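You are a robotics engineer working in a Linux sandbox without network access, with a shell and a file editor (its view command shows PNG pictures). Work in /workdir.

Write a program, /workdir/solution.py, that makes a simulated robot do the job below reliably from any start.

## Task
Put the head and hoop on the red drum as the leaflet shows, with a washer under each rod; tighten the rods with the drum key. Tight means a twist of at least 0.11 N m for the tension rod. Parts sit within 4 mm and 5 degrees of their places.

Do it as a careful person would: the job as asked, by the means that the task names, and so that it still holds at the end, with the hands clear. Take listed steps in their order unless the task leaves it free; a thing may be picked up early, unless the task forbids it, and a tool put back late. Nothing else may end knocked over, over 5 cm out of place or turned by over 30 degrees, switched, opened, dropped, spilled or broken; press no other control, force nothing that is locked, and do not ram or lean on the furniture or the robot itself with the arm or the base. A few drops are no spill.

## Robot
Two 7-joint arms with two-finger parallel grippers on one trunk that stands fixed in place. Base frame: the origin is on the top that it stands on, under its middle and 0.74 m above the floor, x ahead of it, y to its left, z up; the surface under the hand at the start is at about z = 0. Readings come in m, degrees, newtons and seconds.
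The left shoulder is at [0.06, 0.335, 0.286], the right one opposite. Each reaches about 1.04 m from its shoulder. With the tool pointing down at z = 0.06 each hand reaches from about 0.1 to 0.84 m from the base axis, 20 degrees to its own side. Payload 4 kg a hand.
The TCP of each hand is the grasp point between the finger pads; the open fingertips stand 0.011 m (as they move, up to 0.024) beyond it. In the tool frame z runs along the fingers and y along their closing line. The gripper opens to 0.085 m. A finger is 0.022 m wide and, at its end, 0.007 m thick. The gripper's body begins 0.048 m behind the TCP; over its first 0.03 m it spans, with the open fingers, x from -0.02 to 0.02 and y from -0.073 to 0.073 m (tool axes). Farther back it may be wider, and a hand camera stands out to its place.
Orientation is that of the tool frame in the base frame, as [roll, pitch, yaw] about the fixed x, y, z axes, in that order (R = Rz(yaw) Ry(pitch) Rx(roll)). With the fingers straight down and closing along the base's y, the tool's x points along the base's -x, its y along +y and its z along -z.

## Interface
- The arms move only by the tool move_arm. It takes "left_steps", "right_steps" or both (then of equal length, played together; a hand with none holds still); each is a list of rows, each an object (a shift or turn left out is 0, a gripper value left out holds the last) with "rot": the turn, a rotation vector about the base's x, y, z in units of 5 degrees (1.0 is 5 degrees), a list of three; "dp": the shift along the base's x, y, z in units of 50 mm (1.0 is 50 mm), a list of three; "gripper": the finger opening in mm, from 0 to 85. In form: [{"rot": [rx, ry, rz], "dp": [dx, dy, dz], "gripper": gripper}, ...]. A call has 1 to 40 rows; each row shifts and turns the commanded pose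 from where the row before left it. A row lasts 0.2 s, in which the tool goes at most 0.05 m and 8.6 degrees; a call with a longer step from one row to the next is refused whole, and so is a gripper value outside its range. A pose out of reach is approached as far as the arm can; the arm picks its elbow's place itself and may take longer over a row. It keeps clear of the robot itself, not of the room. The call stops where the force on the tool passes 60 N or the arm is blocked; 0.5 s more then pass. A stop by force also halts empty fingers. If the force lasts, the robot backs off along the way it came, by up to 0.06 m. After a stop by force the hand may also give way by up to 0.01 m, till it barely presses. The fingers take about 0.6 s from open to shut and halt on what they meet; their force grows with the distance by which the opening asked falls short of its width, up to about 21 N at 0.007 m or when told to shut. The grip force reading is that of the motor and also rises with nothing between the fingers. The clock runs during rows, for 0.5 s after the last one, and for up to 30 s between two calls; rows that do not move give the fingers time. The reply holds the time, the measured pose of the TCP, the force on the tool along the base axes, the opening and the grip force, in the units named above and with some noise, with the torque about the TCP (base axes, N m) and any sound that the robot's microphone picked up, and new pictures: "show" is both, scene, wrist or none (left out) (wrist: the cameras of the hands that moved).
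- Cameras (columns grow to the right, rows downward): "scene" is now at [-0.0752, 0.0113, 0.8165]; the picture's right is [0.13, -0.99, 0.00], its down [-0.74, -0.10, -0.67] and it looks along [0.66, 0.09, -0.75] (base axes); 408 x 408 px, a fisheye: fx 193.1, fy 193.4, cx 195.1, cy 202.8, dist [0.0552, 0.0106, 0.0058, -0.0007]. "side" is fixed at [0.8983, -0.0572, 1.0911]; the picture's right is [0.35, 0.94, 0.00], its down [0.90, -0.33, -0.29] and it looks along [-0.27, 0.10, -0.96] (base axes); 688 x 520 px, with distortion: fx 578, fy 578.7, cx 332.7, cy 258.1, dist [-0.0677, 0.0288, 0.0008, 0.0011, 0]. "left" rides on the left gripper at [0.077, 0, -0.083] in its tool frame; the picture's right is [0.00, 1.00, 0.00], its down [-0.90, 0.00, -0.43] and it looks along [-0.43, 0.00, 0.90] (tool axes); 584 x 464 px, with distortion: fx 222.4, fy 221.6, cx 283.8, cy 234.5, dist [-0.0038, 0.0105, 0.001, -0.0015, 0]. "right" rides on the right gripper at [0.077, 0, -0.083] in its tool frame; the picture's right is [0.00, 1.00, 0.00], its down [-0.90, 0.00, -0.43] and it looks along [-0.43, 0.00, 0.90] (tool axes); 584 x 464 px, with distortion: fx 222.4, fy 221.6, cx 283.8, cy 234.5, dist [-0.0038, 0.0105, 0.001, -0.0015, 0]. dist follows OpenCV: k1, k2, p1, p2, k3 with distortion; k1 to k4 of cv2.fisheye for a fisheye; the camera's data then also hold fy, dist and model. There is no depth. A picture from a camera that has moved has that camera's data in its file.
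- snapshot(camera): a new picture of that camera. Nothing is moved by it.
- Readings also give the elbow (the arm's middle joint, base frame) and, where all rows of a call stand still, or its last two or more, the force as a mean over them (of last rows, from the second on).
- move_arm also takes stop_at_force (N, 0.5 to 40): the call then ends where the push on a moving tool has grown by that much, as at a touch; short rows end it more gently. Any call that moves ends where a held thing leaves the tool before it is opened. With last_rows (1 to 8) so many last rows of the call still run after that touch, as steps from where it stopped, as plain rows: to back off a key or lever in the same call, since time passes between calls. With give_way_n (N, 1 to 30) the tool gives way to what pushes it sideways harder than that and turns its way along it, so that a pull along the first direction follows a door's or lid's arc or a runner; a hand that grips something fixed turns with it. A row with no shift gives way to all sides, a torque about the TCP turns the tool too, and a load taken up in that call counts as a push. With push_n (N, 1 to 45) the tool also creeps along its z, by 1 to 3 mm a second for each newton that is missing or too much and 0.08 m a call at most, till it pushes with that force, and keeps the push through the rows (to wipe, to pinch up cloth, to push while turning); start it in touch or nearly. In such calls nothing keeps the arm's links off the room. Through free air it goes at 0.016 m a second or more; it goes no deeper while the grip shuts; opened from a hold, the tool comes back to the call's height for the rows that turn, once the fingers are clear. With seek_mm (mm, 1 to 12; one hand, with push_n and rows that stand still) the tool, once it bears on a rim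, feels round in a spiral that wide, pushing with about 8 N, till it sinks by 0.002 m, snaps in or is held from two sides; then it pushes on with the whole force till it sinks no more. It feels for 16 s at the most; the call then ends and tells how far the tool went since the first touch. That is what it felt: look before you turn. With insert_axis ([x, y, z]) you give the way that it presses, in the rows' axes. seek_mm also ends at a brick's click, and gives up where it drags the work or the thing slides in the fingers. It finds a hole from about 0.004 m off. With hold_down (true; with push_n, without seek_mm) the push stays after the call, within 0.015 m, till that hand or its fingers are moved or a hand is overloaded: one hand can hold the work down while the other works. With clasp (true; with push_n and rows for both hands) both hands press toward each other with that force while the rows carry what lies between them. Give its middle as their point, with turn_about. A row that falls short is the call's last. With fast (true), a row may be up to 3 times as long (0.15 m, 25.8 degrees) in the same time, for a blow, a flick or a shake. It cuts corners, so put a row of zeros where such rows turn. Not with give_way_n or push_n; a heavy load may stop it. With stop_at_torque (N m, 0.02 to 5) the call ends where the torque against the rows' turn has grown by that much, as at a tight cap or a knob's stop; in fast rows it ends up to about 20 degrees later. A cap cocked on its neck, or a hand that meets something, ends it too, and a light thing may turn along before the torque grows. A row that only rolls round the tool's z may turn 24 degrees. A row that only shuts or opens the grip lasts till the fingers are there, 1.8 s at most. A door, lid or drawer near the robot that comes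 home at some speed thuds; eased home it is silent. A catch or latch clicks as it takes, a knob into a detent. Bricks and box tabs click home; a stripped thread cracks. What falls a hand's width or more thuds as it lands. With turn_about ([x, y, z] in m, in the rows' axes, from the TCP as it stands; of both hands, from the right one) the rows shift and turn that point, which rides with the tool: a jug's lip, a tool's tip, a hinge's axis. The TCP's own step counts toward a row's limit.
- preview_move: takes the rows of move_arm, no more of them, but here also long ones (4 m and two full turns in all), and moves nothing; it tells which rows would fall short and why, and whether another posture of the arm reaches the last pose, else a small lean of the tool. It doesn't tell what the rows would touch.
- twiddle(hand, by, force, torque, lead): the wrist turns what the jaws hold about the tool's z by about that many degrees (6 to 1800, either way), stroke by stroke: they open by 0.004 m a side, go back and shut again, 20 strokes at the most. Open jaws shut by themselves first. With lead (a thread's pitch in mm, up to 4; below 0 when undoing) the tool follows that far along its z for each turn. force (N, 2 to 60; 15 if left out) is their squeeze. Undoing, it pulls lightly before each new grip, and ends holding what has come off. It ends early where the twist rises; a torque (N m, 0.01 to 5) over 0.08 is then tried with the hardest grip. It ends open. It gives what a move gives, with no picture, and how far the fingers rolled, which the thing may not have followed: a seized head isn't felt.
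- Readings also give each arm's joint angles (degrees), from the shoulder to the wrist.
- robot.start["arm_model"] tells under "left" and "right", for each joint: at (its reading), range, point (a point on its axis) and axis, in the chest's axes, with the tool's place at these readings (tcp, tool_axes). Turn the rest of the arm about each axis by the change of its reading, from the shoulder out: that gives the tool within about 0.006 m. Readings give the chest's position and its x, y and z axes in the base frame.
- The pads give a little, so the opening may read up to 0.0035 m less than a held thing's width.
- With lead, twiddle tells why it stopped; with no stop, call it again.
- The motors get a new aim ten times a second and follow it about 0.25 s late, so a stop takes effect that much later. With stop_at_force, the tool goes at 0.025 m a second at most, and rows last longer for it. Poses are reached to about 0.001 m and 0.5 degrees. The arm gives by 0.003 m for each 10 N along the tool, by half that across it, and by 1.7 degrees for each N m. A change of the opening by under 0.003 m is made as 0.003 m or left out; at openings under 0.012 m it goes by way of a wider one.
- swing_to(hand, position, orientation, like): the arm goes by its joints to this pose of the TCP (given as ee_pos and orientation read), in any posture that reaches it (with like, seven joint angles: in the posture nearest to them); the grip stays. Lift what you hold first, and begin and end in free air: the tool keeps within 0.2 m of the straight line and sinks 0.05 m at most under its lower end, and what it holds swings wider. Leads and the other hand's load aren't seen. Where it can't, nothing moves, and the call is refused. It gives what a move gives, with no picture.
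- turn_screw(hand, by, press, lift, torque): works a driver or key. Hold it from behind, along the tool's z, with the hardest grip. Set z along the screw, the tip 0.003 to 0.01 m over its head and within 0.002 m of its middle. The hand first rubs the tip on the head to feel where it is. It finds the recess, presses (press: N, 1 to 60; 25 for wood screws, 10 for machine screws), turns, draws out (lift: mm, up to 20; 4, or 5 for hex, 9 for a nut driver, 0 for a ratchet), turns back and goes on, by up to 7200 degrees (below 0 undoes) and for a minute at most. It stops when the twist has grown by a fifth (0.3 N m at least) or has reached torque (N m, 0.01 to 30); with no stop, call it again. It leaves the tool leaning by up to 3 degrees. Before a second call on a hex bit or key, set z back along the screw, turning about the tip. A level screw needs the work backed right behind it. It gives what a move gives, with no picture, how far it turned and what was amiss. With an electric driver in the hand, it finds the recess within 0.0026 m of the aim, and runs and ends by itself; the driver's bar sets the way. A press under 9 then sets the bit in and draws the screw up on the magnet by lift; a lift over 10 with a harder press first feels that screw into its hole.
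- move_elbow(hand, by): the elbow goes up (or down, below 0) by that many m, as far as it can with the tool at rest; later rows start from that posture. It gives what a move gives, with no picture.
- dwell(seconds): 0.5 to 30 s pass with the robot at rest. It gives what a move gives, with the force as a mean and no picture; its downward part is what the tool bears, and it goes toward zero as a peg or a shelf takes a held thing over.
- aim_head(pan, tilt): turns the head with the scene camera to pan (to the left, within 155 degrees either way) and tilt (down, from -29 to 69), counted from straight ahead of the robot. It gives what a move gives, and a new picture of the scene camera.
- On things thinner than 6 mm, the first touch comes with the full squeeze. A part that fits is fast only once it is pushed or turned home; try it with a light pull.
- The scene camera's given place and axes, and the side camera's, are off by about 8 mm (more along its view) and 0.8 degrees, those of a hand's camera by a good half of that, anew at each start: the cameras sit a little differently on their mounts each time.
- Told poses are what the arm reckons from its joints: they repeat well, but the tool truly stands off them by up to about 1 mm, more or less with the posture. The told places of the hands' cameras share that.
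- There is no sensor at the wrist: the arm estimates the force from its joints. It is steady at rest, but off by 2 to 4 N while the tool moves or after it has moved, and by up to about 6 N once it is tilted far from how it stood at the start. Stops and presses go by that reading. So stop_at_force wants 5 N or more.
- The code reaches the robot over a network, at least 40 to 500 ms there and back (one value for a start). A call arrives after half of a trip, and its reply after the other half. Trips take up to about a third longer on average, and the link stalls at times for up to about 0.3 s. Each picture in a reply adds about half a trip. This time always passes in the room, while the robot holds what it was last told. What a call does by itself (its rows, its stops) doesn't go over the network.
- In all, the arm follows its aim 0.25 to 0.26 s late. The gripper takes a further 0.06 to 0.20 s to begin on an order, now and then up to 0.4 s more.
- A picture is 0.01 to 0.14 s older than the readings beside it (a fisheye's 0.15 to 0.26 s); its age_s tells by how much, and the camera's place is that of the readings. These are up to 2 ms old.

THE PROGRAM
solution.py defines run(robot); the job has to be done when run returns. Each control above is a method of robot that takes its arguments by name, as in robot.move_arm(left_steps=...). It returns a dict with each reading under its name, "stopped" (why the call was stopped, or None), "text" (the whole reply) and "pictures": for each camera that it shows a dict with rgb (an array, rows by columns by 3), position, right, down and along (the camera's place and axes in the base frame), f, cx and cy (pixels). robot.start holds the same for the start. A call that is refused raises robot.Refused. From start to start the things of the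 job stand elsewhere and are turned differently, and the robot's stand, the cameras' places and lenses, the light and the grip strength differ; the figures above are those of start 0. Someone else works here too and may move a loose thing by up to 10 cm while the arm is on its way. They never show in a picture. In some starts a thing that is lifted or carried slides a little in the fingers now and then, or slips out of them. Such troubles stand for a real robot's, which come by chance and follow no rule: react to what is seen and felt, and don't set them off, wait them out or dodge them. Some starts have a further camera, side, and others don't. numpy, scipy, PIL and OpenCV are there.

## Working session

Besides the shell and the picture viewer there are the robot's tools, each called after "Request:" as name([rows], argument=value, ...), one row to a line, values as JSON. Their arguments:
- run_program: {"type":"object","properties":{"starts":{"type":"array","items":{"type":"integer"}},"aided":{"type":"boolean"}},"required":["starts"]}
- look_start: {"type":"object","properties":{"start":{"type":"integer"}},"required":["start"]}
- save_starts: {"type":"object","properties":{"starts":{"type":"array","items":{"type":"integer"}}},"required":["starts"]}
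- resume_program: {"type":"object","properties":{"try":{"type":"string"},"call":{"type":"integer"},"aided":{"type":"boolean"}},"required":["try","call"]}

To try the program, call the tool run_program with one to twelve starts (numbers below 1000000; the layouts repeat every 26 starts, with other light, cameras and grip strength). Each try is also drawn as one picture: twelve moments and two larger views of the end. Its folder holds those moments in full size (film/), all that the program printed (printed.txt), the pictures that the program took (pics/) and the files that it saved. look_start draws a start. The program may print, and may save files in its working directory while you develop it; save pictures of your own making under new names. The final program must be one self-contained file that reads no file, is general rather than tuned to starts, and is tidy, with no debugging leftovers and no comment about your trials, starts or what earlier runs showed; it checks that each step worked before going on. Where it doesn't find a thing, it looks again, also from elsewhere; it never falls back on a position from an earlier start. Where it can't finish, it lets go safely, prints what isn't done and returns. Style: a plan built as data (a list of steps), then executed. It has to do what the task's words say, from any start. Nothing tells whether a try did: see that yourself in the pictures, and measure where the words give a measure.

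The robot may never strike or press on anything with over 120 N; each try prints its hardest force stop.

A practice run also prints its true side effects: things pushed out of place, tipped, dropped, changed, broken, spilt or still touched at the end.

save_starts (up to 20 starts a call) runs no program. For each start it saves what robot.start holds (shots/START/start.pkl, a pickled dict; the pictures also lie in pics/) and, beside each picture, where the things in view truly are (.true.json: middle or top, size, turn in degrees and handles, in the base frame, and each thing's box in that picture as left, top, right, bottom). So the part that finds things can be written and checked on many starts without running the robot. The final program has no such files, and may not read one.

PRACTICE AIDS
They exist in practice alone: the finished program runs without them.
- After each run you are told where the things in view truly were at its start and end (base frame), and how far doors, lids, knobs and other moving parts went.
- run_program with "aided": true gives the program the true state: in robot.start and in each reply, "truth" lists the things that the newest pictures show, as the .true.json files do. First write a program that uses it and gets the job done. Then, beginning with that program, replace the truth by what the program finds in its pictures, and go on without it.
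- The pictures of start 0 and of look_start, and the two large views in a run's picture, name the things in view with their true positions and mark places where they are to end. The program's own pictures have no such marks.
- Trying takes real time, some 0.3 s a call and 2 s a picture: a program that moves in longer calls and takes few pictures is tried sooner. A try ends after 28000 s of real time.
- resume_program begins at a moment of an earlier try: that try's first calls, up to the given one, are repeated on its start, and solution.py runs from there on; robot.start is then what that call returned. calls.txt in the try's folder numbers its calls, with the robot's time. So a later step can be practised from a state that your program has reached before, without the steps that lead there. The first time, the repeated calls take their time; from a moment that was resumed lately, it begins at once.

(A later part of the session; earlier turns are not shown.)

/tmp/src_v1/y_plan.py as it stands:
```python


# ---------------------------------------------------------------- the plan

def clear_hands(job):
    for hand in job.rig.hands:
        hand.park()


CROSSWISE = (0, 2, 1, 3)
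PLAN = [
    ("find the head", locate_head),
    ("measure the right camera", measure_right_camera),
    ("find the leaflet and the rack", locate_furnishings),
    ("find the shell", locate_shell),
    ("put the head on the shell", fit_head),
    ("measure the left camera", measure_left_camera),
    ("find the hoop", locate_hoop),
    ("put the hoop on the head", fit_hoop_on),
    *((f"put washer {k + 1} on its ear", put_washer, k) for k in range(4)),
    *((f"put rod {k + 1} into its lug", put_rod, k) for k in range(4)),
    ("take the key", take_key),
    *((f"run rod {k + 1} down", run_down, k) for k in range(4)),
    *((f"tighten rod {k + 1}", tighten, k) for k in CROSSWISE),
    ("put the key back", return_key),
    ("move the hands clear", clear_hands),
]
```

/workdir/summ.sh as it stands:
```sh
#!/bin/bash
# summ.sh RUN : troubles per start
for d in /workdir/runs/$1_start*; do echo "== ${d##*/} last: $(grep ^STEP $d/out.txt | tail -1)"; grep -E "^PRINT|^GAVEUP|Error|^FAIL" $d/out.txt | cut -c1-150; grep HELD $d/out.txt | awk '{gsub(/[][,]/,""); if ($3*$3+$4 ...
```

```bash
cd /workdir && cat src/f_clasp.py src/y_plan.py src/z_run.py
```

```text
# ---------------------------------------------------------------- head and hoop, carried between both hands

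CLASP_OPENING, CLASP_LEAN, CLASP_FORCE = 0.040, 15.0, 12.0
CLASP_TOUCH = np.array([FINGER_HALF, 0.0, fingertip(CLASP_OPENING) - 0.0105])


@dataclass
class Rim:
    """The edge by which a round part is clasped, and the height at which the part is carried."""
    radius: float
    z: float
    tall: float
    carried: float


HEAD_RIM, HOOP_RIM = Rim(HEAD_RADIUS, 0.0, 0.018, SHELL_TOP + 0.028), Rim(*HOOP_LIP, 0.030, HEAD_SEAT + HEAD_TALL + 0.018)


def clasp_poses(job, rim, part, azimuth, gap=0.0):
    """Each hand with the edges of its two fingers against the rim, the left one at this heading."""
    out, tilt = np.sqrt(rim.radius ** 2 - (CLASP_OPENING / 2) ** 2) + gap, turn([*part.tilt, 0.0])
    return {hand: pose_with(CLASP_TOUCH, part.at + tilt @ (rim.z * UP + out * heading(a)), tilt @ tool_axes(a + 180, CLASP_LEAN, a))
            for hand, a in ((job.left, azimuth), (job.right, azimuth + 180))}


def choose_clasp(job, rim, part, spins):
    """The heading to take a part by and the turn to give it, for the most room and reach."""
    hull, seat = gripper_points(CLASP_OPENING), Spot(level(job.drum.at, HEAD_SEAT))

    def room(spot, azimuth):
        poses = clasp_poses(job, rim, spot, azimuth, 0.008)
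        gaps = [job.clearance(pose.point(hull), drum=norm(level(spot.at - seat.at)) > 0.03) for pose in poses.values()]
        reach = [hand.spare_reach(pose.shifted((rim.carried - spot.at[2]) * UP)) + 0.02 for hand, pose in poses.items()]
        return min(*gaps, *reach, 0.03)

    def awkward(azimuth, spin):
        over_ear = rim is HOOP_RIM and 4 < abs(wrap(azimuth - part.yaw, 90)) < 22
        return 0.00004 * abs(azimuth - bearing(part.at) - 90) + 0.00002 * abs(spin) + 0.008 * over_ear
    options = [(min(room(part, a), room(seat, a + spin)), a, spin) for a in range(20, 165, 5) for spin in spins if 40 <= a + spin <= 150]
    margin, azimuth, spin = max(options, key=lambda option: option[0] - awkward(*option[1:]))
    if margin < 0.002:
        raise Trouble("there is no room for the hands")
    return azimuth, spin


class Clasp:
    """A round part squeezed between the two hands."""

    def __init__(self, job, rim, part, spins):
        self.job, self.rig, self.rim, self.part = job, job.rig, rim, part
        self.azimuth, self.spin = choose_clasp(job, rim, part, spins)
        self.spun = 0.0

    def poses(self, gap):
        return clasp_poses(self.job, self.rim, self.part, self.azimuth, gap)

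    def hover(self):
        poses = self.poses(0.007)
        for hand in sorted(poses, key=lambda hand: -hand.outward * self.part.at[1]):
            hand.travel(poses[hand].shifted((self.rim.tall - self.rim.z + 0.03) * UP), CRUISE, CLASP_OPENING)

    def close(self):
        if self.rig.move(self.poses(0.007), 0.005, stop_at_force=8):
            raise Trouble("a hand met something beside the part")
        gap = -0.004
        self.job.left.braced = self.job.right.braced = True
        while True:
            self.rig.move(self.poses(gap), 0.003)
            lack = CLASP_FORCE - self.squeeze()
            if lack < 1.5:
                self.job.clasp = self
                return
            gap -= min(lack / 2500, 0.002)
            if gap < -0.013:
                raise Trouble("the hands found nothing between them")

    def squeeze(self):
        self.rig.call("dwell", seconds=0.5)
        push = self.job.left.read("contact_force") - self.job.right.read("contact_force")
        return float(push @ heading(self.azimuth + self.spun)) / 2

    def where(self):
        """The middle of the part's foot: the four fingers centre the part between them."""
        return np.mean([hand.pose.point(CLASP_TOUCH) for hand in self.rig.hands], 0) - self.rim.z * UP

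    def carry(self, shift, spin=0.0, tilt=(0.0, 0.0), step=0.012, **options):
        """Shift the part, and turn it about the middle of its foot."""
        pivot, swing = self.where(), np.array([tilt[0], tilt[1], spin])
        count = int(np.ceil(max(norm(shift) / step, norm(swing) / 2.5, 2)))
        shares = np.r_[0.3, np.ones(count - 1), 0.3].cumsum() / (count - 0.4)
        paths = {hand: [Pose(pivot + u * shift + turn(u * swing) @ (hand.aim.at - pivot), turn(u * swing) @ hand.aim.axes)
                        for u in [*shares, 1.0, 1.0]] for hand in self.rig.hands}
        self.spun += spin
        return self.rig.play(paths, **options)

    def carry_over(self, place, spin):
        """Up to the carrying height, and across to a place."""
        for goal, angle, step in ((self.where(), 0.0, 0.008), (place, spin, 0.012)):
            stopped = self.carry(level(goal, self.rim.carried) - self.where(), angle, step=step)
            if stopped:
                raise Trouble(f"the hands were stopped while carrying ({stopped})")
            if self.squeeze() < 0.4 * CLASP_FORCE:
                self.job.clasp = None
                raise Trouble("the part slipped from the hands")

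    def lower(self, by, force):
        return self.carry(-by * UP, step=0.003, stop_at_force=force)

    def open(self):
        self.rig.move({hand: hand.aim.shifted(0.015 * heading(self.azimuth + self.spun + 90 - 90 * hand.outward))
                       for hand in self.rig.hands}, 0.003)
        self.job.left.braced = self.job.right.braced = False
        self.job.clasp = None
        self.rig.move({hand: hand.aim.shifted(0.05 * UP) for hand in self.rig.hands}, 0.015)
        self.rig.call("dwell", seconds=0.5)

    def put_back(self):
        self.carry_over(self.part.at, -self.spun)
        self.lower(self.where()[2] - self.part.at[2], 10)
        self.open()


def on_drum(job, part):
    return norm(level(part.at - job.drum.at)) < 0.03


def relocate_head(job):
    """The head, on its stand or wherever else it has come to lie."""
    def anywhere(views):
        return next((ring for z in (HEAD_ON_STAND, SHELL_TOP - 0.01, 0.0) if (ring := find_head(views[-1], z)) is not None), None)
    hand = job.alone(job.right)
    ring = seek(hand, overviews(hand, -0.22), anywhere, "the head")
    return Spot(seek(hand, above(ring, hand, ring[2] + 0.17), lambda views: find_ring(views[-1], ring, 0.02), "the head's ring")
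                - HEAD_TALL * UP)


def press_head(job, side):
    """Ease a head that has caught on the shell's edge home with the open fingers."""
    hand = job.alone(job.right)
    touch = pose_with(fingertip(WIDE_OPEN) * UP, job.ring, tool_axes(side))
    hand.travel(touch.shifted(0.02 * UP), CRUISE, WIDE_OPEN)
    hand.feel(touch.shifted(-0.003 * UP), 12, 0.004)
    hand.travel(touch.shifted(0.04 * UP))


def fit_head(job):
    head, job.head = job.head or relocate_head(job), None
    if not on_drum(job, head):
        locate_shell(job)
    clasp = Clasp(job, HEAD_RIM, head, (0, -15, -30, -45, 15, 30))
    clasp.hover()
    ring = find_ring(job.right.look(), head.at + HEAD_TALL * UP)
    if ring is None:
        raise Trouble("the head is no longer where it was")
    head.at = level(ring, head.at[2])
    clasp.close()
    clasp.carry_over(job.drum.at, clasp.spin)
    for attempt in range(4):
        ring = find_ring(job.right.look(), clasp.where() + HEAD_TALL * UP)
        if ring is None:
            raise Trouble("the head is not seen between the hands")
        if norm(level(job.ring - ring)) < 0.0008 or attempt == 3:
            break
        clasp.carry(level(job.ring - ring), step=0.005)
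    if clasp.lower(ring[2] - job.ring[2] - 0.001, 10) and clasp.where()[2] > HEAD_SEAT + 0.008:
        raise Trouble("the head does not go over the shell")
    clasp.open()
    for attempt in range(3):
        ring = find_ring(job.right.look(), job.ring)
        if ring is None or norm(level(ring - job.ring)) > 0.006 or attempt == 2 and ring[2] > job.ring[2] + 0.0013:
            raise Trouble("the head does not sit on the shell")
        if ring[2] <= job.ring[2] + 0.0013:
            break
        press_head(job, clasp.azimuth + clasp.spun + 90 * attempt)
    job.ring = level(ring, job.ring[2])
    job.drum_shape.append((HEAD_RADIUS, HEAD_SEAT + 0.008))


def measure_left_camera(job):
    calibrate(job.alone(job.left), job.ring)


def locate_hoop(job):
    """The hoop with its ears, on the table or loosely on the drum."""
    hand = job.alone(job.left)
    centre = seek(hand, overviews(hand, 0.22), lambda views: find_hoop(views[-1:], job.drum.at), "the hoop")
    views = [hand.look_from(pose, CRUISE) for pose in above(centre, hand, centre[2] + 0.27, 2)]
    centre = find_flat_hoop(views, grid(centre, 0.012, 0.003, centre[2]))
    yaw = None if centre is None else find_ears(views, Spot(centre), least=0.15)
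    if yaw is None:
        raise Trouble("the hoop's ears were not found")
    return Spot(centre, yaw)


def views_of_drum(job):
    """What both cameras see, each of them measuring against the head's ring."""
    views = [hand.look() for hand in job.rig.hands]
    rings = [find_ring(view, job.ring) for view in views]
    if all(ring is None for ring in rings):
        raise Trouble("the drum is no longer where it was")
    for view, ring in zip(views, rings):
        view.eye = view.eye if ring is None else view.eye + job.ring - ring
    return views


def with_ears(job, views, hoop):
    if hoop is None:
        raise Trouble("the hoop is not seen over the drum")
    yaw = find_ears(views, hoop, job.drum.yaw + np.arange(-8, 8.1, 0.5), 0.15)
    return Spot(hoop.at, job.drum.yaw if yaw is None else yaw, hoop.tilt)


def set_hoop(job, hoop):
    """Clasp the hoop, line its ears up with the lugs and lower it; give where it then lies."""
    clasp = Clasp(job, HOOP_RIM, hoop, wrap(job.drum.yaw - hoop.yaw, 90) + np.array([-90, 0, 90]))
    clasp.hover()
    seen = resting_hoop([hand.look() for hand in job.rig.hands], level(hoop.at, HOOP_LOOSE * on_drum(job, hoop)))
    if seen is None or norm(level(seen.at - hoop.at)) > 0.008:
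        raise Trouble("the hoop is no longer where it was")
    hoop.at, hoop.tilt = seen.at, seen.tilt
    clasp.close()
    clasp.carry_over(job.drum.at, clasp.spin)
    for attempt in range(5):
        views = views_of_drum(job)
        hoop = with_ears(job, views, refit_hoop(views, Spot(clasp.where()), 0.006, 8.0))
        shift, spin = level(job.drum.at, job.ring[2] + 0.007) - hoop.at, job.drum.yaw - hoop.yaw
        if norm(shift[:2]) < 0.001 and abs(shift[2]) < 0.003 and norm(hoop.tilt) < 1.0 and abs(spin) < 0.7 or attempt == 4:
            break
        clasp.carry(shift, 0.8 * spin, -0.7 * np.array(hoop.tilt), 0.005)
    clasp.lower(hoop.at[2] - HOOP_LOOSE, 14)
    clasp.open()
    views = views_of_drum(job)
    return with_ears(job, views, resting_hoop(views, level(job.drum.at, HOOP_LOOSE)))


def fit_hoop_on(job):
    hoop = locate_hoop(job)
    for tolerance in (0.003, 0.0035, 0.0045):
        hoop = set_hoop(job, hoop)
        off = max(norm(level(hoop.at) + LUG_CIRCLE * heading(hoop.yaw + 90 * k) - job.lug(k)) for k in range(4))
        if off < tolerance and hoop.at[2] < HOOP_LOOSE + 0.002 and norm(hoop.tilt) < 2.2:
            job.drum_shape += [(0.112, EAR_SEAT), (HOOP_LIP[0], HOOP_SEAT + HOOP_RIM.tall)]
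            job.lug_top = EAR_SEAT
            return
    raise Trouble("the hoop does not sit on the head")


# ---------------------------------------------------------------- the plan

def unwind_arms(job):
    for hand in job.rig.hands:
        hand.unwind()


def clear_hands(job):
    for hand in job.rig.hands:
        hand.park()


TRIES, CROSSWISE = 4, (3, 1, 0, 2)
PLAN = [
    ("ready the arms", unwind_arms),
    ("find the head", locate_head),
    ("measure the right camera", measure_right_camera),
    ("find the leaflet and the rack", locate_furnishings),
    ("put the head on the shell", fit_head),
    ("measure the left camera", measure_left_camera),
    ("put the hoop on the head", fit_hoop_on),
    *((f"put washer {k + 1} on its ear", put_washer, k) for k in range(4)),
    *((f"put rod {k + 1} into its lug", put_rod, k) for k in range(4)),
    *((f"run rod {k + 1} down", run_down, k) for k in range(4)),
    *((f"tighten rod {k + 1}", tighten, k) for k in CROSSWISE),
    ("put the key back", return_key),
    ("move the hands clear", clear_hands),
]


def free_hands(job):
    """Put down what is clasped, leave the key on its rod, and lift the hands into free air."""
    if job.clasp is not None:
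        job.clasp.put_back()
    if job.key_on is not None and job.held is not None:
        leave_key(job, job.rods[job.key_on].socket)
    if job.held is not None and not job.held.holds():
        job.held = None
    for hand in job.rig.hands:
        hand.braced, hand.aim = False, hand.pose
        if hand.opening < 0.023 and (job.held is None or job.held.hand is not hand):
            hand.grip(0.024)
    job.rig.move({hand: hand.within_reach(hand.aim.shifted(max(CRUISE - hand.aim.at[2], 0.0) * UP)) for hand in job.rig.hands}, 0.01)


def recover(job):
    """After trouble: free the hands, and see where the drum is."""
    free_hands(job)
    unwind_arms(job)
    if len(job.drum_shape) > 1:
        locate_drum(job, job.alone(job.held.hand if job.held else job.right))


def lay_down(job):
    """Set a held small part down on the table, beside the drum."""
    if job.held is not None:
        hand = job.held.hand
        hand.travel(job.held.pose(level(job.drum.at, 0.03) + 0.19 * heading(90 * hand.outward), 0.0), CRUISE)
        job.held.lower(0.0)
        let_go(job)


def attempt(job, name, action, *arguments):
    """Do one step of the plan, trying again after trouble; tell whether it is done."""
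    for retry in range(TRIES):
        try:
            if retry:
                recover(job)
            action(job, *arguments)
            return True
        except Trouble as trouble:
            print(f"{name}: {trouble}")
    return False


def give_up(job, steps):
    for action in (free_hands, lay_down, clear_hands):
        try:
            action(job)
        except Trouble as trouble:
            print(f"while letting go: {trouble}")
    print("Not done: " + "; ".join(name for name, *_ in steps))


def run(robot):
    job = Job(robot)
    for number, step in enumerate(PLAN):
        if not attempt(job, *step):
            return give_up(job, PLAN[number:])
    print("The drum is assembled.")
```

```bash
cd /workdir && cat src/g_small.py src/h_key.py
```

```text
# ---------------------------------------------------------------- washers and rods
# A shape gives a part's outline, about the middle of its foot, as seen from an eye in the part's axes.

EAR_EDGE = np.vstack([arc(0.0107, -0.003, 20, -58, 58),
                      *(segment((0.006, 0.0089 * s, -0.003), (-0.007, 0.0184 * s, -0.003), 10) for s in (1, -1))])
WASHER_TRIES = [(ahead, 0.0, 0.0) for ahead in (0.0, 0.002, -0.002, 0.004, -0.004)]
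WASHER_PLAY = 0.0015  # how far a rod can stand off the middle of an ear's hole


def washer_shape(eye):
    return np.vstack([post(eye, WASHER_RADIUS, 0.0, WASHER_TALL), arc(WASHER_BORE, WASHER_TALL - 0.001, 14)])


def rod_shape(eye):
    corners = ROD_SQUARE / np.sqrt(2) * heading(np.arange(45, 406, 90)) + ROD_LONG * UP
    return np.vstack([arc(*ROD_COLLAR, 28), *(segment(a, b, 4) for a, b in zip(corners, corners[1:]))])


def key_shape(eye):
    return block(eye, KEY_WING, KEY_TALL, 0.003)


def bare_ear(eye):
    return np.vstack([EAR_EDGE, arc(0.0040, -0.0015, 20)])


def washer_on_ear(eye):
    return np.vstack([EAR_EDGE, washer_shape(eye)])


def racked_rod(eye):
    edges = [segment((x, -0.025, RACK_TOP), (x, 0.025, RACK_TOP), 14) for x in (-RACK_HALF, RACK_HALF)]
    holes = [arc(0.0033, RACK_TOP, 12, centre=(0.0, y)) for y in (-RACK_PITCH, 0.0, RACK_PITCH)]
    return np.vstack([rod_shape(eye), *edges, *holes])


def rack_end(eye):
    """The top of the rack, about the foot of the key's peg."""
    end = RACK_ENDS[1] - KEY_SLOT
    return np.vstack([*(segment((x, -0.04, 0.0), (x, end, 0.0), 20) for x in (-RACK_HALF, RACK_HALF)),
                      segment((-RACK_HALF, end, 0.0), (RACK_HALF, end, 0.0), 24)])


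def racked_key(eye):
    return np.vstack([key_shape(eye), rack_end(eye)])


def over_ear(shape, spot, station):
    """The shape of a part that stands at a lug, with the washer and the ear below its head."""
    below = placed(np.vstack([EAR_EDGE, arc(WASHER_RADIUS, WASHER_TALL, 28)]), (EAR_SEAT - spot.at[2]) * UP, station - spot.yaw)
    return lambda eye: np.vstack([shape(eye), below])


def locate(views, shape, guess, reach=0.005, least=0.25):
    """A small thing near a guess and at its height; None if it is not there."""
    outlines = {view: guess.put(shape(turn(-guess.yaw * UP) @ (view.eye - guess.at))) for view in views}
    shift, = search(views, outlines[views[0]], grid((0.0, 0.0), reach, 0.0005), 1.0)
    shift, match = fit(views, lambda values, view: placed(outlines[view], level(values)), shift[:2], (0.0005, 0.0005), (0.7,))
    return Spot(guess.at + level(shift), guess.yaw) if match > least else None


@dataclass
class Part:
    """A kind of small part, and how the fingers take it."""
    name: str
    racked: object  # its shape in the rack
    slots: tuple  # its places along the rack
    foot: float  # the height of its foot there
    grip: float  # the height of the fingertips over its foot
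    inset: float  # how far from the middle of the pads it is held
    lean: float
    opening: float
    width: float

    def pose(self, foot, side):
        tip = np.array([-self.inset, 0.0, fingertip(self.width)])
        return pose_with(tip, foot + self.grip * UP, tool_axes(side, self.lean, side + 180))

    def home(self, job, index=0):
        return Spot(level(job.slot(self.slots[index]), self.foot), job.rack.yaw)


WASHER = Part("washer", washer_shape, tuple(RACK_PITCH * np.arange(4)), RACK_TOP, 0.0025, 0.0045, 10.0, 0.026, 0.0142)
ROD = Part("rod", racked_rod, tuple(RACK_PITCH * np.arange(4, 8)), 0.0, 0.0523, 0.003, 10.0, 0.020, 0.0053)
KEY = Part("key", racked_key, (KEY_SLOT,), RACK_TOP, 0.027, 0.0, 0.0, 0.024, 0.007)


@dataclass
class Rod:
    """A rod in its lug: its foot, the heading of its head's flats, and how far it has been turned in."""
    at: np.ndarray
    yaw: float
    turned: float = 0.0

    @property
    def socket(self):
        """Where the key's foot is when it is on this rod."""
        return self.at + (ROD_LONG - KEY_SOCKET) * UP


class Grasp:
    """A small part between the fingers of a hand."""

    def __init__(self, hand, part, foot):
        self.hand, self.part = hand, part
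        self.tip = (foot - hand.pose.at) @ hand.pose.axes * (1, 0, 1)

    def pose(self, foot, side):
        return pose_with(self.tip, foot, self.part.pose(foot, side).axes)

    @property
    def foot(self):
        return self.hand.pose.point(self.tip)

    def holds(self):
        return abs(self.hand.opening - self.part.width) < 0.002

    def check(self):
        if not self.holds():
            raise Trouble(f"the {self.part.name} is no longer in the fingers")

    def survey(self, foot, side):
        """Two views of what lies below, with the part's foot carried to a place."""
        views = [self.hand.look_from(self.pose(foot - inward * heading(side), side)) for inward in (0.022, 0.0)]
        self.check()
        return views

    def aim_at(self, foot, side):
        self.hand.settle(self.pose(foot, side), self.tip)

    def lower(self, z, force=6.0):
        """Straight down until the part's foot is at this height or touches; give its height."""
        self.hand.feel(self.hand.aim.shifted((z - self.foot[2]) * UP), force)
        self.check()
        return self.foot[2]

    def insert(self, mouth, side, least, most, force, tries):
        """Sink the part's foot in at a mouth; where it meets the edge, lift it and try a little beside."""
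        for ahead, aside, twist in tries:
            self.aim_at(mouth + turn(side * UP) @ (ahead, aside, 0.007), side + twist)
            if self.lower(mouth[2] - most, force) < mouth[2] - least:
                return
            self.hand.rise(0.007)
        raise Trouble(f"the {self.part.name} did not go in")

    def firm(self):
        """Whether the part holds the hand still against a slight sway to either side."""
        hand, rest, places = self.hand, self.hand.aim, []
        across = rest.axes[:, 1]
        for sway in (0.002, -0.002):
            hand.rig.play({hand: [rest.shifted(sway * across)] * 3})
            places.append(hand.pose.at @ across)
        hand.move(rest)
        return places[0] - places[1] < 0.0007

    def regrip(self, foot):
        """Open on the standing part, and shut again with the tool's axis over its foot."""
        hand = self.hand
        hand.grip(self.part.opening)
        hand.rise(0.003)
        pose = self.part.pose(foot, hand.pose.side)
        hand.aim = hand.pose
        hand.move(pose)
        hand.grip(0.0)
        self.tip = (foot - hand.pose.at) @ hand.pose.axes * (1, 0, 1)
        self.check()


def room(job, hand, part, foot, side, drum=True, rack=True):
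    """How much clearance and reach a hand has to spare when it holds a part at a place."""
    pose = part.pose(foot, side)
    body = gripper_points(part.opening)
    gap = job.clearance(pose.point(body[body[:, 2] < -0.01]), drum, rack)
    return min(gap, hand.spare_reach(pose.shifted(0.03 * UP)))


def take(job, hand, part, shape, guess, side):
    """Shut the fingers on a standing part."""
    hover = part.pose(guess.at + 0.022 * UP, side)
    found = locate([hand.look_from(hover, CRUISE, part.opening)], shape, guess, 0.0035, 0.25)
    if found is None:
        found = locate([hand.look_from(hover.shifted(0.015 * UP - 0.05 * heading(side)), 0.0)], shape, guess, 0.008, 0.25)
    if found is None:
        raise Trouble(f"the {part.name} was not found")
    pose = part.pose(found.at, side)
    if norm(level(pose.at - hand.aim.at)) > 0.01:
        hand.travel(pose.shifted(0.008 * UP))
    hand.settle(pose.shifted(0.008 * UP), (found.at - pose.at) @ pose.axes)
    hand.feel(hand.aim.shifted((pose.at[2] - hand.pose.at[2]) * UP))
    hand.grip(0.0)
    job.held = Grasp(hand, part, found.at)
    job.held.check()
    return job.held


def fetch(job, part, index):
    """A part from the rack, in the hand that has the most room there and at the lug it is for."""
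    home = part.home(job, index)
    place = job.lug(index, EAR_SEAT if part is WASHER else EAR_SEAT + WASHER_TALL)

    def ease(hand, side):
        return (min(room(job, hand, part, home.at, side), room(job, hand, part, place, job.station(index), drum=False), 0.025)
                - 0.00002 * abs(side) + 0.01 * hand.spare_reach(part.pose(home.at, side)))
    hand, side = max(product(job.rig.hands, home.yaw + np.array([0, 90, -90])), key=lambda pair: ease(*pair))
    grasp = take(job, job.alone(hand), part, part.racked, home, side)
    hand.rise(RACK_TOP + 0.014 - part.foot, 0.006)
    grasp.check()
    return grasp


def let_go(job, rise=0.03):
    hand = job.held.hand
    hand.grip(job.held.part.width + 0.011)
    job.held = None
    hand.rise(rise)
    return hand


def put_washer(job, index):
    side, seat = job.station(index), job.lug(index, EAR_SEAT)
    hand = job.nearest(WASHER.pose(seat, side))
    if index not in job.washers:
        grasp = job.held or fetch(job, WASHER, index)
        ear = locate(grasp.survey(seat + 0.035 * UP, side), bare_ear, Spot(seat, side), 0.006, 0.22)
        if ear is None:
            raise Trouble("an ear of the hoop was not found")
        grasp.aim_at(ear.at + 0.009 * UP, side)
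        grasp.lower(EAR_SEAT + 0.0005)
        hand, job.washers[index] = let_go(job), ear
    for out, up in ((0.02, 0.052), (-0.04, 0.06)):
        pose = Pose(seat + up * UP + out * heading(side), tool_axes(side, WASHER.lean, side + 180))
        washer = locate([job.alone(hand).look_from(pose, CRUISE, 0.04)], washer_shape, job.washers[index], 0.004)
        if washer is not None:
            job.washers[index] = washer
            return
    raise Trouble("a washer does not sit on its ear")


def thread_rod(grasp, axis, side, swing):
    """Push a rod down along an axis, its tip swung a little off it; tell whether the lug's thread took it."""
    hand, along = grasp.hand, (swing - ROD.grip * UP) / norm(swing - ROD.grip * UP)
    axes = turn(np.degrees(np.cross(-UP, along))) @ ROD.pose(axis, side).axes
    hand.settle(pose_with(grasp.tip, level(axis + swing, LUG_TOP + 0.006), axes), grasp.tip)
    hand.feel(hand.aim.shifted((grasp.foot[2] - ROD_SEAT + 0.002) * along), 8.0)
    grasp.check()
    return grasp.firm() or grasp.firm()


def put_rod(job, index):
    side, washer, grasp = job.station(index), job.washers[index], job.held or fetch(job, ROD, index)
    washer = locate(grasp.survey(washer.at + (WASHER_TALL + 0.025) * UP, side), washer_on_ear, washer, 0.004, 0.22)
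    if washer is None:
        raise Trouble("a washer was not found on its ear")
    grasp.insert(washer.at + WASHER_TALL * UP, side, 0.008, 0.030, 6.0, WASHER_TRIES)
    toward = level(job.lug(index) - washer.at)
    axis = washer.at + toward * min(0.55, WASHER_PLAY / norm(toward))
    for swing in [np.zeros(3), *0.0025 * heading(bearing(toward) + np.array([0, 72, -72, 144, -144]))]:
        if thread_rod(grasp, axis, side, swing):
            job.washers[index], job.rods[index] = washer, Rod(level(grasp.foot, ROD_SEAT), side)
            return let_go(job)
        grasp.hand.rise(LUG_TOP + 0.005 - grasp.foot[2], 0.004)
    grasp.aim_at(level(washer.at, LUG_TOP + 0.008), side)
    raise Trouble("a rod does not go into its lug")


# ---------------------------------------------------------------- the key

KEY_CLEAR, KEY_SLACK, KEY_GIVE = 0.056, 6.5, 10.0  # opening clear of the wing; play on a rod; degrees of give per N m
KEY_TRIES = [(0.0, 0.0, 0.0), (0.0012, 0.0, 0.0), (-0.0012, 0.0, 0.0), (0.0, 0.001, 0.0), (0.0, -0.001, 0.0),
             (0.0, 0.0, 11.0), (0.0, 0.0, -11.0), (0.0025, 0.0, 0.0), (-0.0025, 0.0, 0.0),
             (0.0, 0.0, 23.0), (0.0, 0.0, -23.0), (0.0, 0.0, 36.0), (0.0, 0.0, -36.0)]
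RUN_IN, TIGHT_STEP = 2130.0, 8.0  # the turn that leaves a collar just over its washer, and the steps after it
TWIST = 0.22  # N m, twice what counts as tight


def stroke(pose, angle, shift=np.zeros(3)):
    """Poses that roll a tool clockwise by an angle, with a shift halfway."""
    rolls = [pose.turned(-angle * u, pose.at) for u in np.linspace(0, 1, int(abs(angle) // 23) + 2)]
    half = len(rolls) // 2
    return rolls[1:half + 1] + [roll.shifted(shift) for roll in rolls[half:]]


def roll(hand, angle):
    hand.rig.play({hand: stroke(hand.aim, angle)})


def best_side(hand, foot, sides):
    """The heading of the key's wing from which the wrist has the most room for a half turn."""
    def strain(side):
        pose = KEY.pose(foot + 0.03 * UP, side)
        way = hand.route(pose, CRUISE, stroke(pose, 180))
        return max(abs(hand.wrist_angles(way + stroke(pose, 180))).max(), 150) + 0.2 * len(way)
    return min(sides, key=strain)


def key_reach(job, hand, index):
    return hand.spare_reach(KEY.pose(job.rods[index].socket + 0.012 * UP, 0.0))


def lift_key(job):
    """Draw the key off its rod; it comes freely only once the twist is taken off it."""
    if job.key_on is None:
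        return
    grasp, hand = job.held, job.held.hand
    for back in (KEY_SLACK, 3.0, 3.0, -9.0):
        roll(hand, -back)
        hand.grip(0.0)
        seat, load = hand.pose, hand.read("contact_force")[2]
        stopped = hand.rise(0.018, 0.004, stop_at_force=8)
        grasp.check()
        if not stopped and load - hand.read("contact_force")[2] < 6.5:
            job.key_on = None
            return
        hand.feel(seat)
        grasp.regrip(job.rods[job.key_on].socket)
    raise Trouble("the key sticks on a rod")


def seat_key(grasp, seat, side):
    grasp.insert(seat + KEY_SOCKET * UP, side, 0.0022, KEY_SOCKET + 0.004, 8.0, KEY_TRIES)


def key_onto(job, index):
    """Set the held key on a rod."""
    grasp, rod = job.held, job.rods[index]
    hand = grasp.hand
    lift_key(job)
    side = best_side(hand, rod.socket, rod.yaw + 90 * np.arange(4))
    hover = grasp.pose(rod.socket + 0.026 * UP, side)
    hand.travel(hover.shifted(-0.07 * heading(side)), 0.19, then=stroke(hover, 180))
    grasp.check()
    found = locate([hand.look()], over_ear(rod_shape, rod, job.station(index)), Spot(rod.at, rod.yaw), 0.005, 0.35)
    if found is None:
        raise Trouble("a rod was not found in its lug")
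    rod.at = found.at
    hand.move(grasp.pose(rod.socket + 0.024 * UP, side))
    seat_key(grasp, rod.socket, side)
    job.key_on = index
    grasp.regrip(rod.socket)


def leave_key(job, foot):
    """Let the key stand where it is."""
    job.key = Spot(foot, job.held.hand.pose.side + job.key_flip)
    let_go(job, 0.025)


def take_key(job, hand=None):
    """Take hold of the key where it stands, on a rod or on its peg."""
    key = KEY.home(job) if job.key_on is None else job.key
    hand = job.alone(hand or job.nearest(KEY.pose(key.at, 0.0)))
    if job.key_on is None:
        job.key_flip = 0.0
        take(job, hand, KEY, KEY.racked, key, key.yaw)
        hand.rise(0.022, 0.005)
        job.held.check()
    else:
        side = best_side(hand, key.at, (key.yaw, key.yaw + 180))
        take(job, hand, KEY, over_ear(key_shape, key, job.station(job.key_on)), key, side)
        job.key_flip = key.yaw - side


def pass_key(job, hand):
    """The other hand takes the key over from a rod that both reach."""
    def both_reach(index):
        return min(*(key_reach(job, hand, index) for hand in job.rig.hands), 0.02) + 0.012 * (index == job.key_on)
    relay = max(job.rods, key=both_reach)
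    if relay != job.key_on:
        key_onto(job, relay)
    leave_key(job, job.rods[relay].socket)
    take_key(job, hand)


class Strokes:
    """Turns of the key on a rod, corrected by how the last ones strayed from the rod's axis."""

    def __init__(self, job, index):
        if job.held is None:
            take_key(job)
        best = max(job.rig.hands, key=lambda hand: key_reach(job, hand, index))
        if best is not job.held.hand and key_reach(job, job.held.hand, index) < 0.004:
            pass_key(job, best)
        if job.key_on != index:
            key_onto(job, index)
        self.job, self.hand, self.rod = job, job.held.hand, job.rods[index]
        self.stray, self.shifted = np.zeros(3), np.zeros(3)

    def error(self):
        return self.rod.socket - self.job.held.foot

    def go_back(self):
        """Let the key stand and turn the open hand back by half a turn."""
        hand = self.hand
        hand.rig.play({hand: [hand.aim] + stroke(hand.aim, -180, -self.shifted - ROD_PITCH / 2 * UP)}, KEY_CLEAR)
        self.shifted, self.job.key_flip = np.zeros(3), self.job.key_flip + 180
        if norm(self.error()) > 0.0013:
            self.stray = self.stray - 0.8 * self.error()
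            hand.move(hand.aim.shifted(0.8 * self.error()))

    def turn(self, angle, rest=0, **options):
        """Turn clockwise by an angle, or by as much of it as one stroke gives."""
        hand, rod = self.hand, self.rod
        if hand.wrist > max(WRIST_END - min(angle, 180), 180 - WRIST_END):
            self.go_back()
        angle, before, loose = min(angle, 180, WRIST_END - hand.wrist), hand.pose.side, not self.job.held.holds()
        shift = self.stray * angle / 180
        way = [hand.aim] * loose + stroke(hand.aim, angle, shift)
        hand.rig.play({hand: way + way[-1:] * rest}, 0.0 if loose else None, **options)
        if hand.opening < KEY.width - 0.002:
            raise Trouble("the key is no longer in the fingers")
        done = wrap(before - hand.pose.side - angle / 2) + angle / 2
        rod.turned, rod.yaw = rod.turned + done, hand.pose.side + KEY_SLACK
        rod.at, self.shifted = rod.at - ROD_PITCH * done / 360 * UP, self.shifted + shift
        if done > 170:
            self.stray = self.stray + 0.7 * self.error()

    def strained(self):
        """Whether the wing has begun to force the fingers apart, which takes some 0.4 N m."""
        return self.hand.opening > KEY.width + 0.0008

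    def release(self):
        """Open the fingers with the arm at rest; the fall of the wrist's torque is the rod's twist."""
        held = self.hand.read("ft_torque")[2]
        self.hand.grip(KEY.opening)
        return float(held - self.hand.read("ft_torque")[2])

    def unwind(self, twist):
        """Turn the open hand back by what the grip gave under this twist."""
        roll(self.hand, -KEY_GIVE * twist)
        self.rod.yaw += KEY_GIVE * twist


def run_down(job, index):
    """Turn a rod in until its collar is just over the washer."""
    strokes = Strokes(job, index)
    for _ in range(30):
        if strokes.rod.turned > RUN_IN - 10:
            return
        strokes.turn(RUN_IN - strokes.rod.turned, stop_at_torque=0.45)
        if strokes.strained():
            return strokes.unwind(strokes.release())
    raise Trouble("a rod does not turn")


def tighten(job, index):
    """Turn a rod on in small steps until it has taken the full twist twice running."""
    strokes, last = Strokes(job, index), 0.0
    for _ in range(60):
        strokes.turn(TIGHT_STEP, rest=3)
        twist = strokes.release()
        if min(twist, last + 0.04) > TWIST or twist > 1.6 * TWIST:
            return strokes.unwind(twist)
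        last = twist
    raise Trouble("a rod turns without getting tight")


def return_key(job):
    """The key back on its peg, the same way round as it stood."""
    home = KEY.home(job)
    best = job.nearest(KEY.pose(home.at, 0.0))
    if job.held is None:
        take_key(job)
    if best is not job.held.hand:
        pass_key(job, best)
    lift_key(job)
    grasp, side = job.held, home.yaw - job.key_flip
    view = best.look_from(grasp.pose(home.at + 0.035 * UP, side))
    grasp.check()
    peg = locate([view], rack_end, home)
    if peg is None:
        raise Trouble("the key's peg was not found")
    seat_key(grasp, peg.at, side)
    leave_key(job, peg.at)
    if locate([best.look()], key_shape, peg, 0.003) is None:
        raise Trouble("the key does not stand on its peg")
```

```bash
cd /workdir && ./summ.sh 040
```

```text
== 040_start10 last: STEP 24 move the hands clear real 2981 robot 1241.9
PRINT put rod 3 into its lug: the rod is no longer in the fingers
== 040_start11 last: STEP 17 run rod 3 down real 1498 robot 737.9
PRINT put the hoop on the head: the hoop is no longer where it was
PRINT run rod 3 down: the key is no longer in the fingers
PRINT run rod 3 down: the key is no longer in the fingers
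PRINT run rod 3 down: the key is no longer in the fingers
PRINT run rod 3 down: the key is no longer in the fingers
GAVEUP run rod 3 down
PRINT Not done: run rod 3 down; run rod 4 down; tighten rod 4; tighten rod 2; tighten rod 1; tighten rod 3; put the key back; move the hands clear
== 040_start12 last: STEP 4 put the head on the shell real 65 robot 48.2
PRINT put the head on the shell: the head is not seen between the hands
PRINT put the head on the shell: the head is not seen between the hands
PRINT put the head on the shell: the head is not seen between the hands
PRINT put the head on the shell: the head is not seen between the hands
GAVEUP put the head on the shell
PRINT Not done: put the head on the shell; measure the left camera; put the hoop on the head; put washer 1 on its ear; put washer 2 on its ear; put wa
== 040_start13 last: STEP 24 move the hands clear real 2960 robot 1127.4
== 040_start14 last: STEP 12 put rod 2 into its lug real 550 robot 362.0
PRINT put rod 2 into its lug: the left hand was stopped on its way (stopped in row 4 (left hand): the held thing left the tool; the commanded pose is 
PRINT put rod 2 into its lug: the rod is no longer in the fingers
PRINT put rod 2 into its lug: the rod is no longer in the fingers
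PRINT put rod 2 into its lug: the rod is no longer in the fingers
GAVEUP put rod 2 into its lug
PRINT Not done: put rod 2 into its lug; put rod 3 into its lug; put rod 4 into its lug; run rod 1 down; run rod 2 down; run rod 3 down; run rod 4 down
== 040_start17 last: STEP 17 run rod 3 down real 1713 robot 858.8
PRINT put rod 1 into its lug: the rod is no longer in the fingers
PRINT run rod 3 down: the key is no longer in the fingers
PRINT run rod 3 down: the key is no longer in the fingers
PRINT run rod 3 down: the key is no longer in the fingers
PRINT run rod 3 down: the key is no longer in the fingers
GAVEUP run rod 3 down
PRINT Not done: run rod 3 down; run rod 4 down; tighten rod 4; tighten rod 2; tighten rod 1; tighten rod 3; put the key back; move the hands clear
== 040_start18 last: STEP 20 tighten rod 2 real 2750 robot 1108.7
PRINT put the hoop on the head: the hoop is no longer where it was
PRINT tighten rod 2: the key is no longer in the fingers
PRINT tighten rod 2: the key is no longer in the fingers
PRINT tighten rod 2: the key is no longer in the fingers
PRINT tighten rod 2: the key is no longer in the fingers
GAVEUP tighten rod 2
PRINT Not done: tighten rod 2; tighten rod 1; tighten rod 3; put the key back; move the hands clear
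== 040_start19 last: STEP 24 move the hands clear real 3197 robot 1223.1
PRINT put the hoop on the head: the hoop is no longer where it was
== 040_start20 last: STEP 20 tighten rod 2 real 2563 robot 999.0
PRINT tighten rod 2: the left hand was stopped on its way (stopped in row 7 (left hand): the held thing left the tool; the commanded pose is now the m
PRINT tighten rod 2: the key is no longer in the fingers
PRINT tighten rod 2: the key is no longer in the fingers
PRINT tighten rod 2: the key is no longer in the fingers
GAVEUP tighten rod 2
PRINT Not done: tighten rod 2; tighten rod 1; tighten rod 3; put the key back; move the hands clear
== 040_start21 last: STEP 24 move the hands clear real 3054 robot 1157.3
== 040_start8 last: STEP 24 move the hands clear real 3148 robot 1240.4
== 040_start9 last: STEP 20 tighten rod 2 real 2382 robot 974.3
PRINT tighten rod 2: the key is no longer in the fingers
PRINT tighten rod 2: the key is no longer in the fingers
PRINT tighten rod 2: the key is no longer in the fingers
PRINT tighten rod 2: the key is no longer in the fingers
GAVEUP tighten rod 2
PRINT Not done: tighten rod 2; tighten rod 1; tighten rod 3; put the key back; move the hands clear
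```

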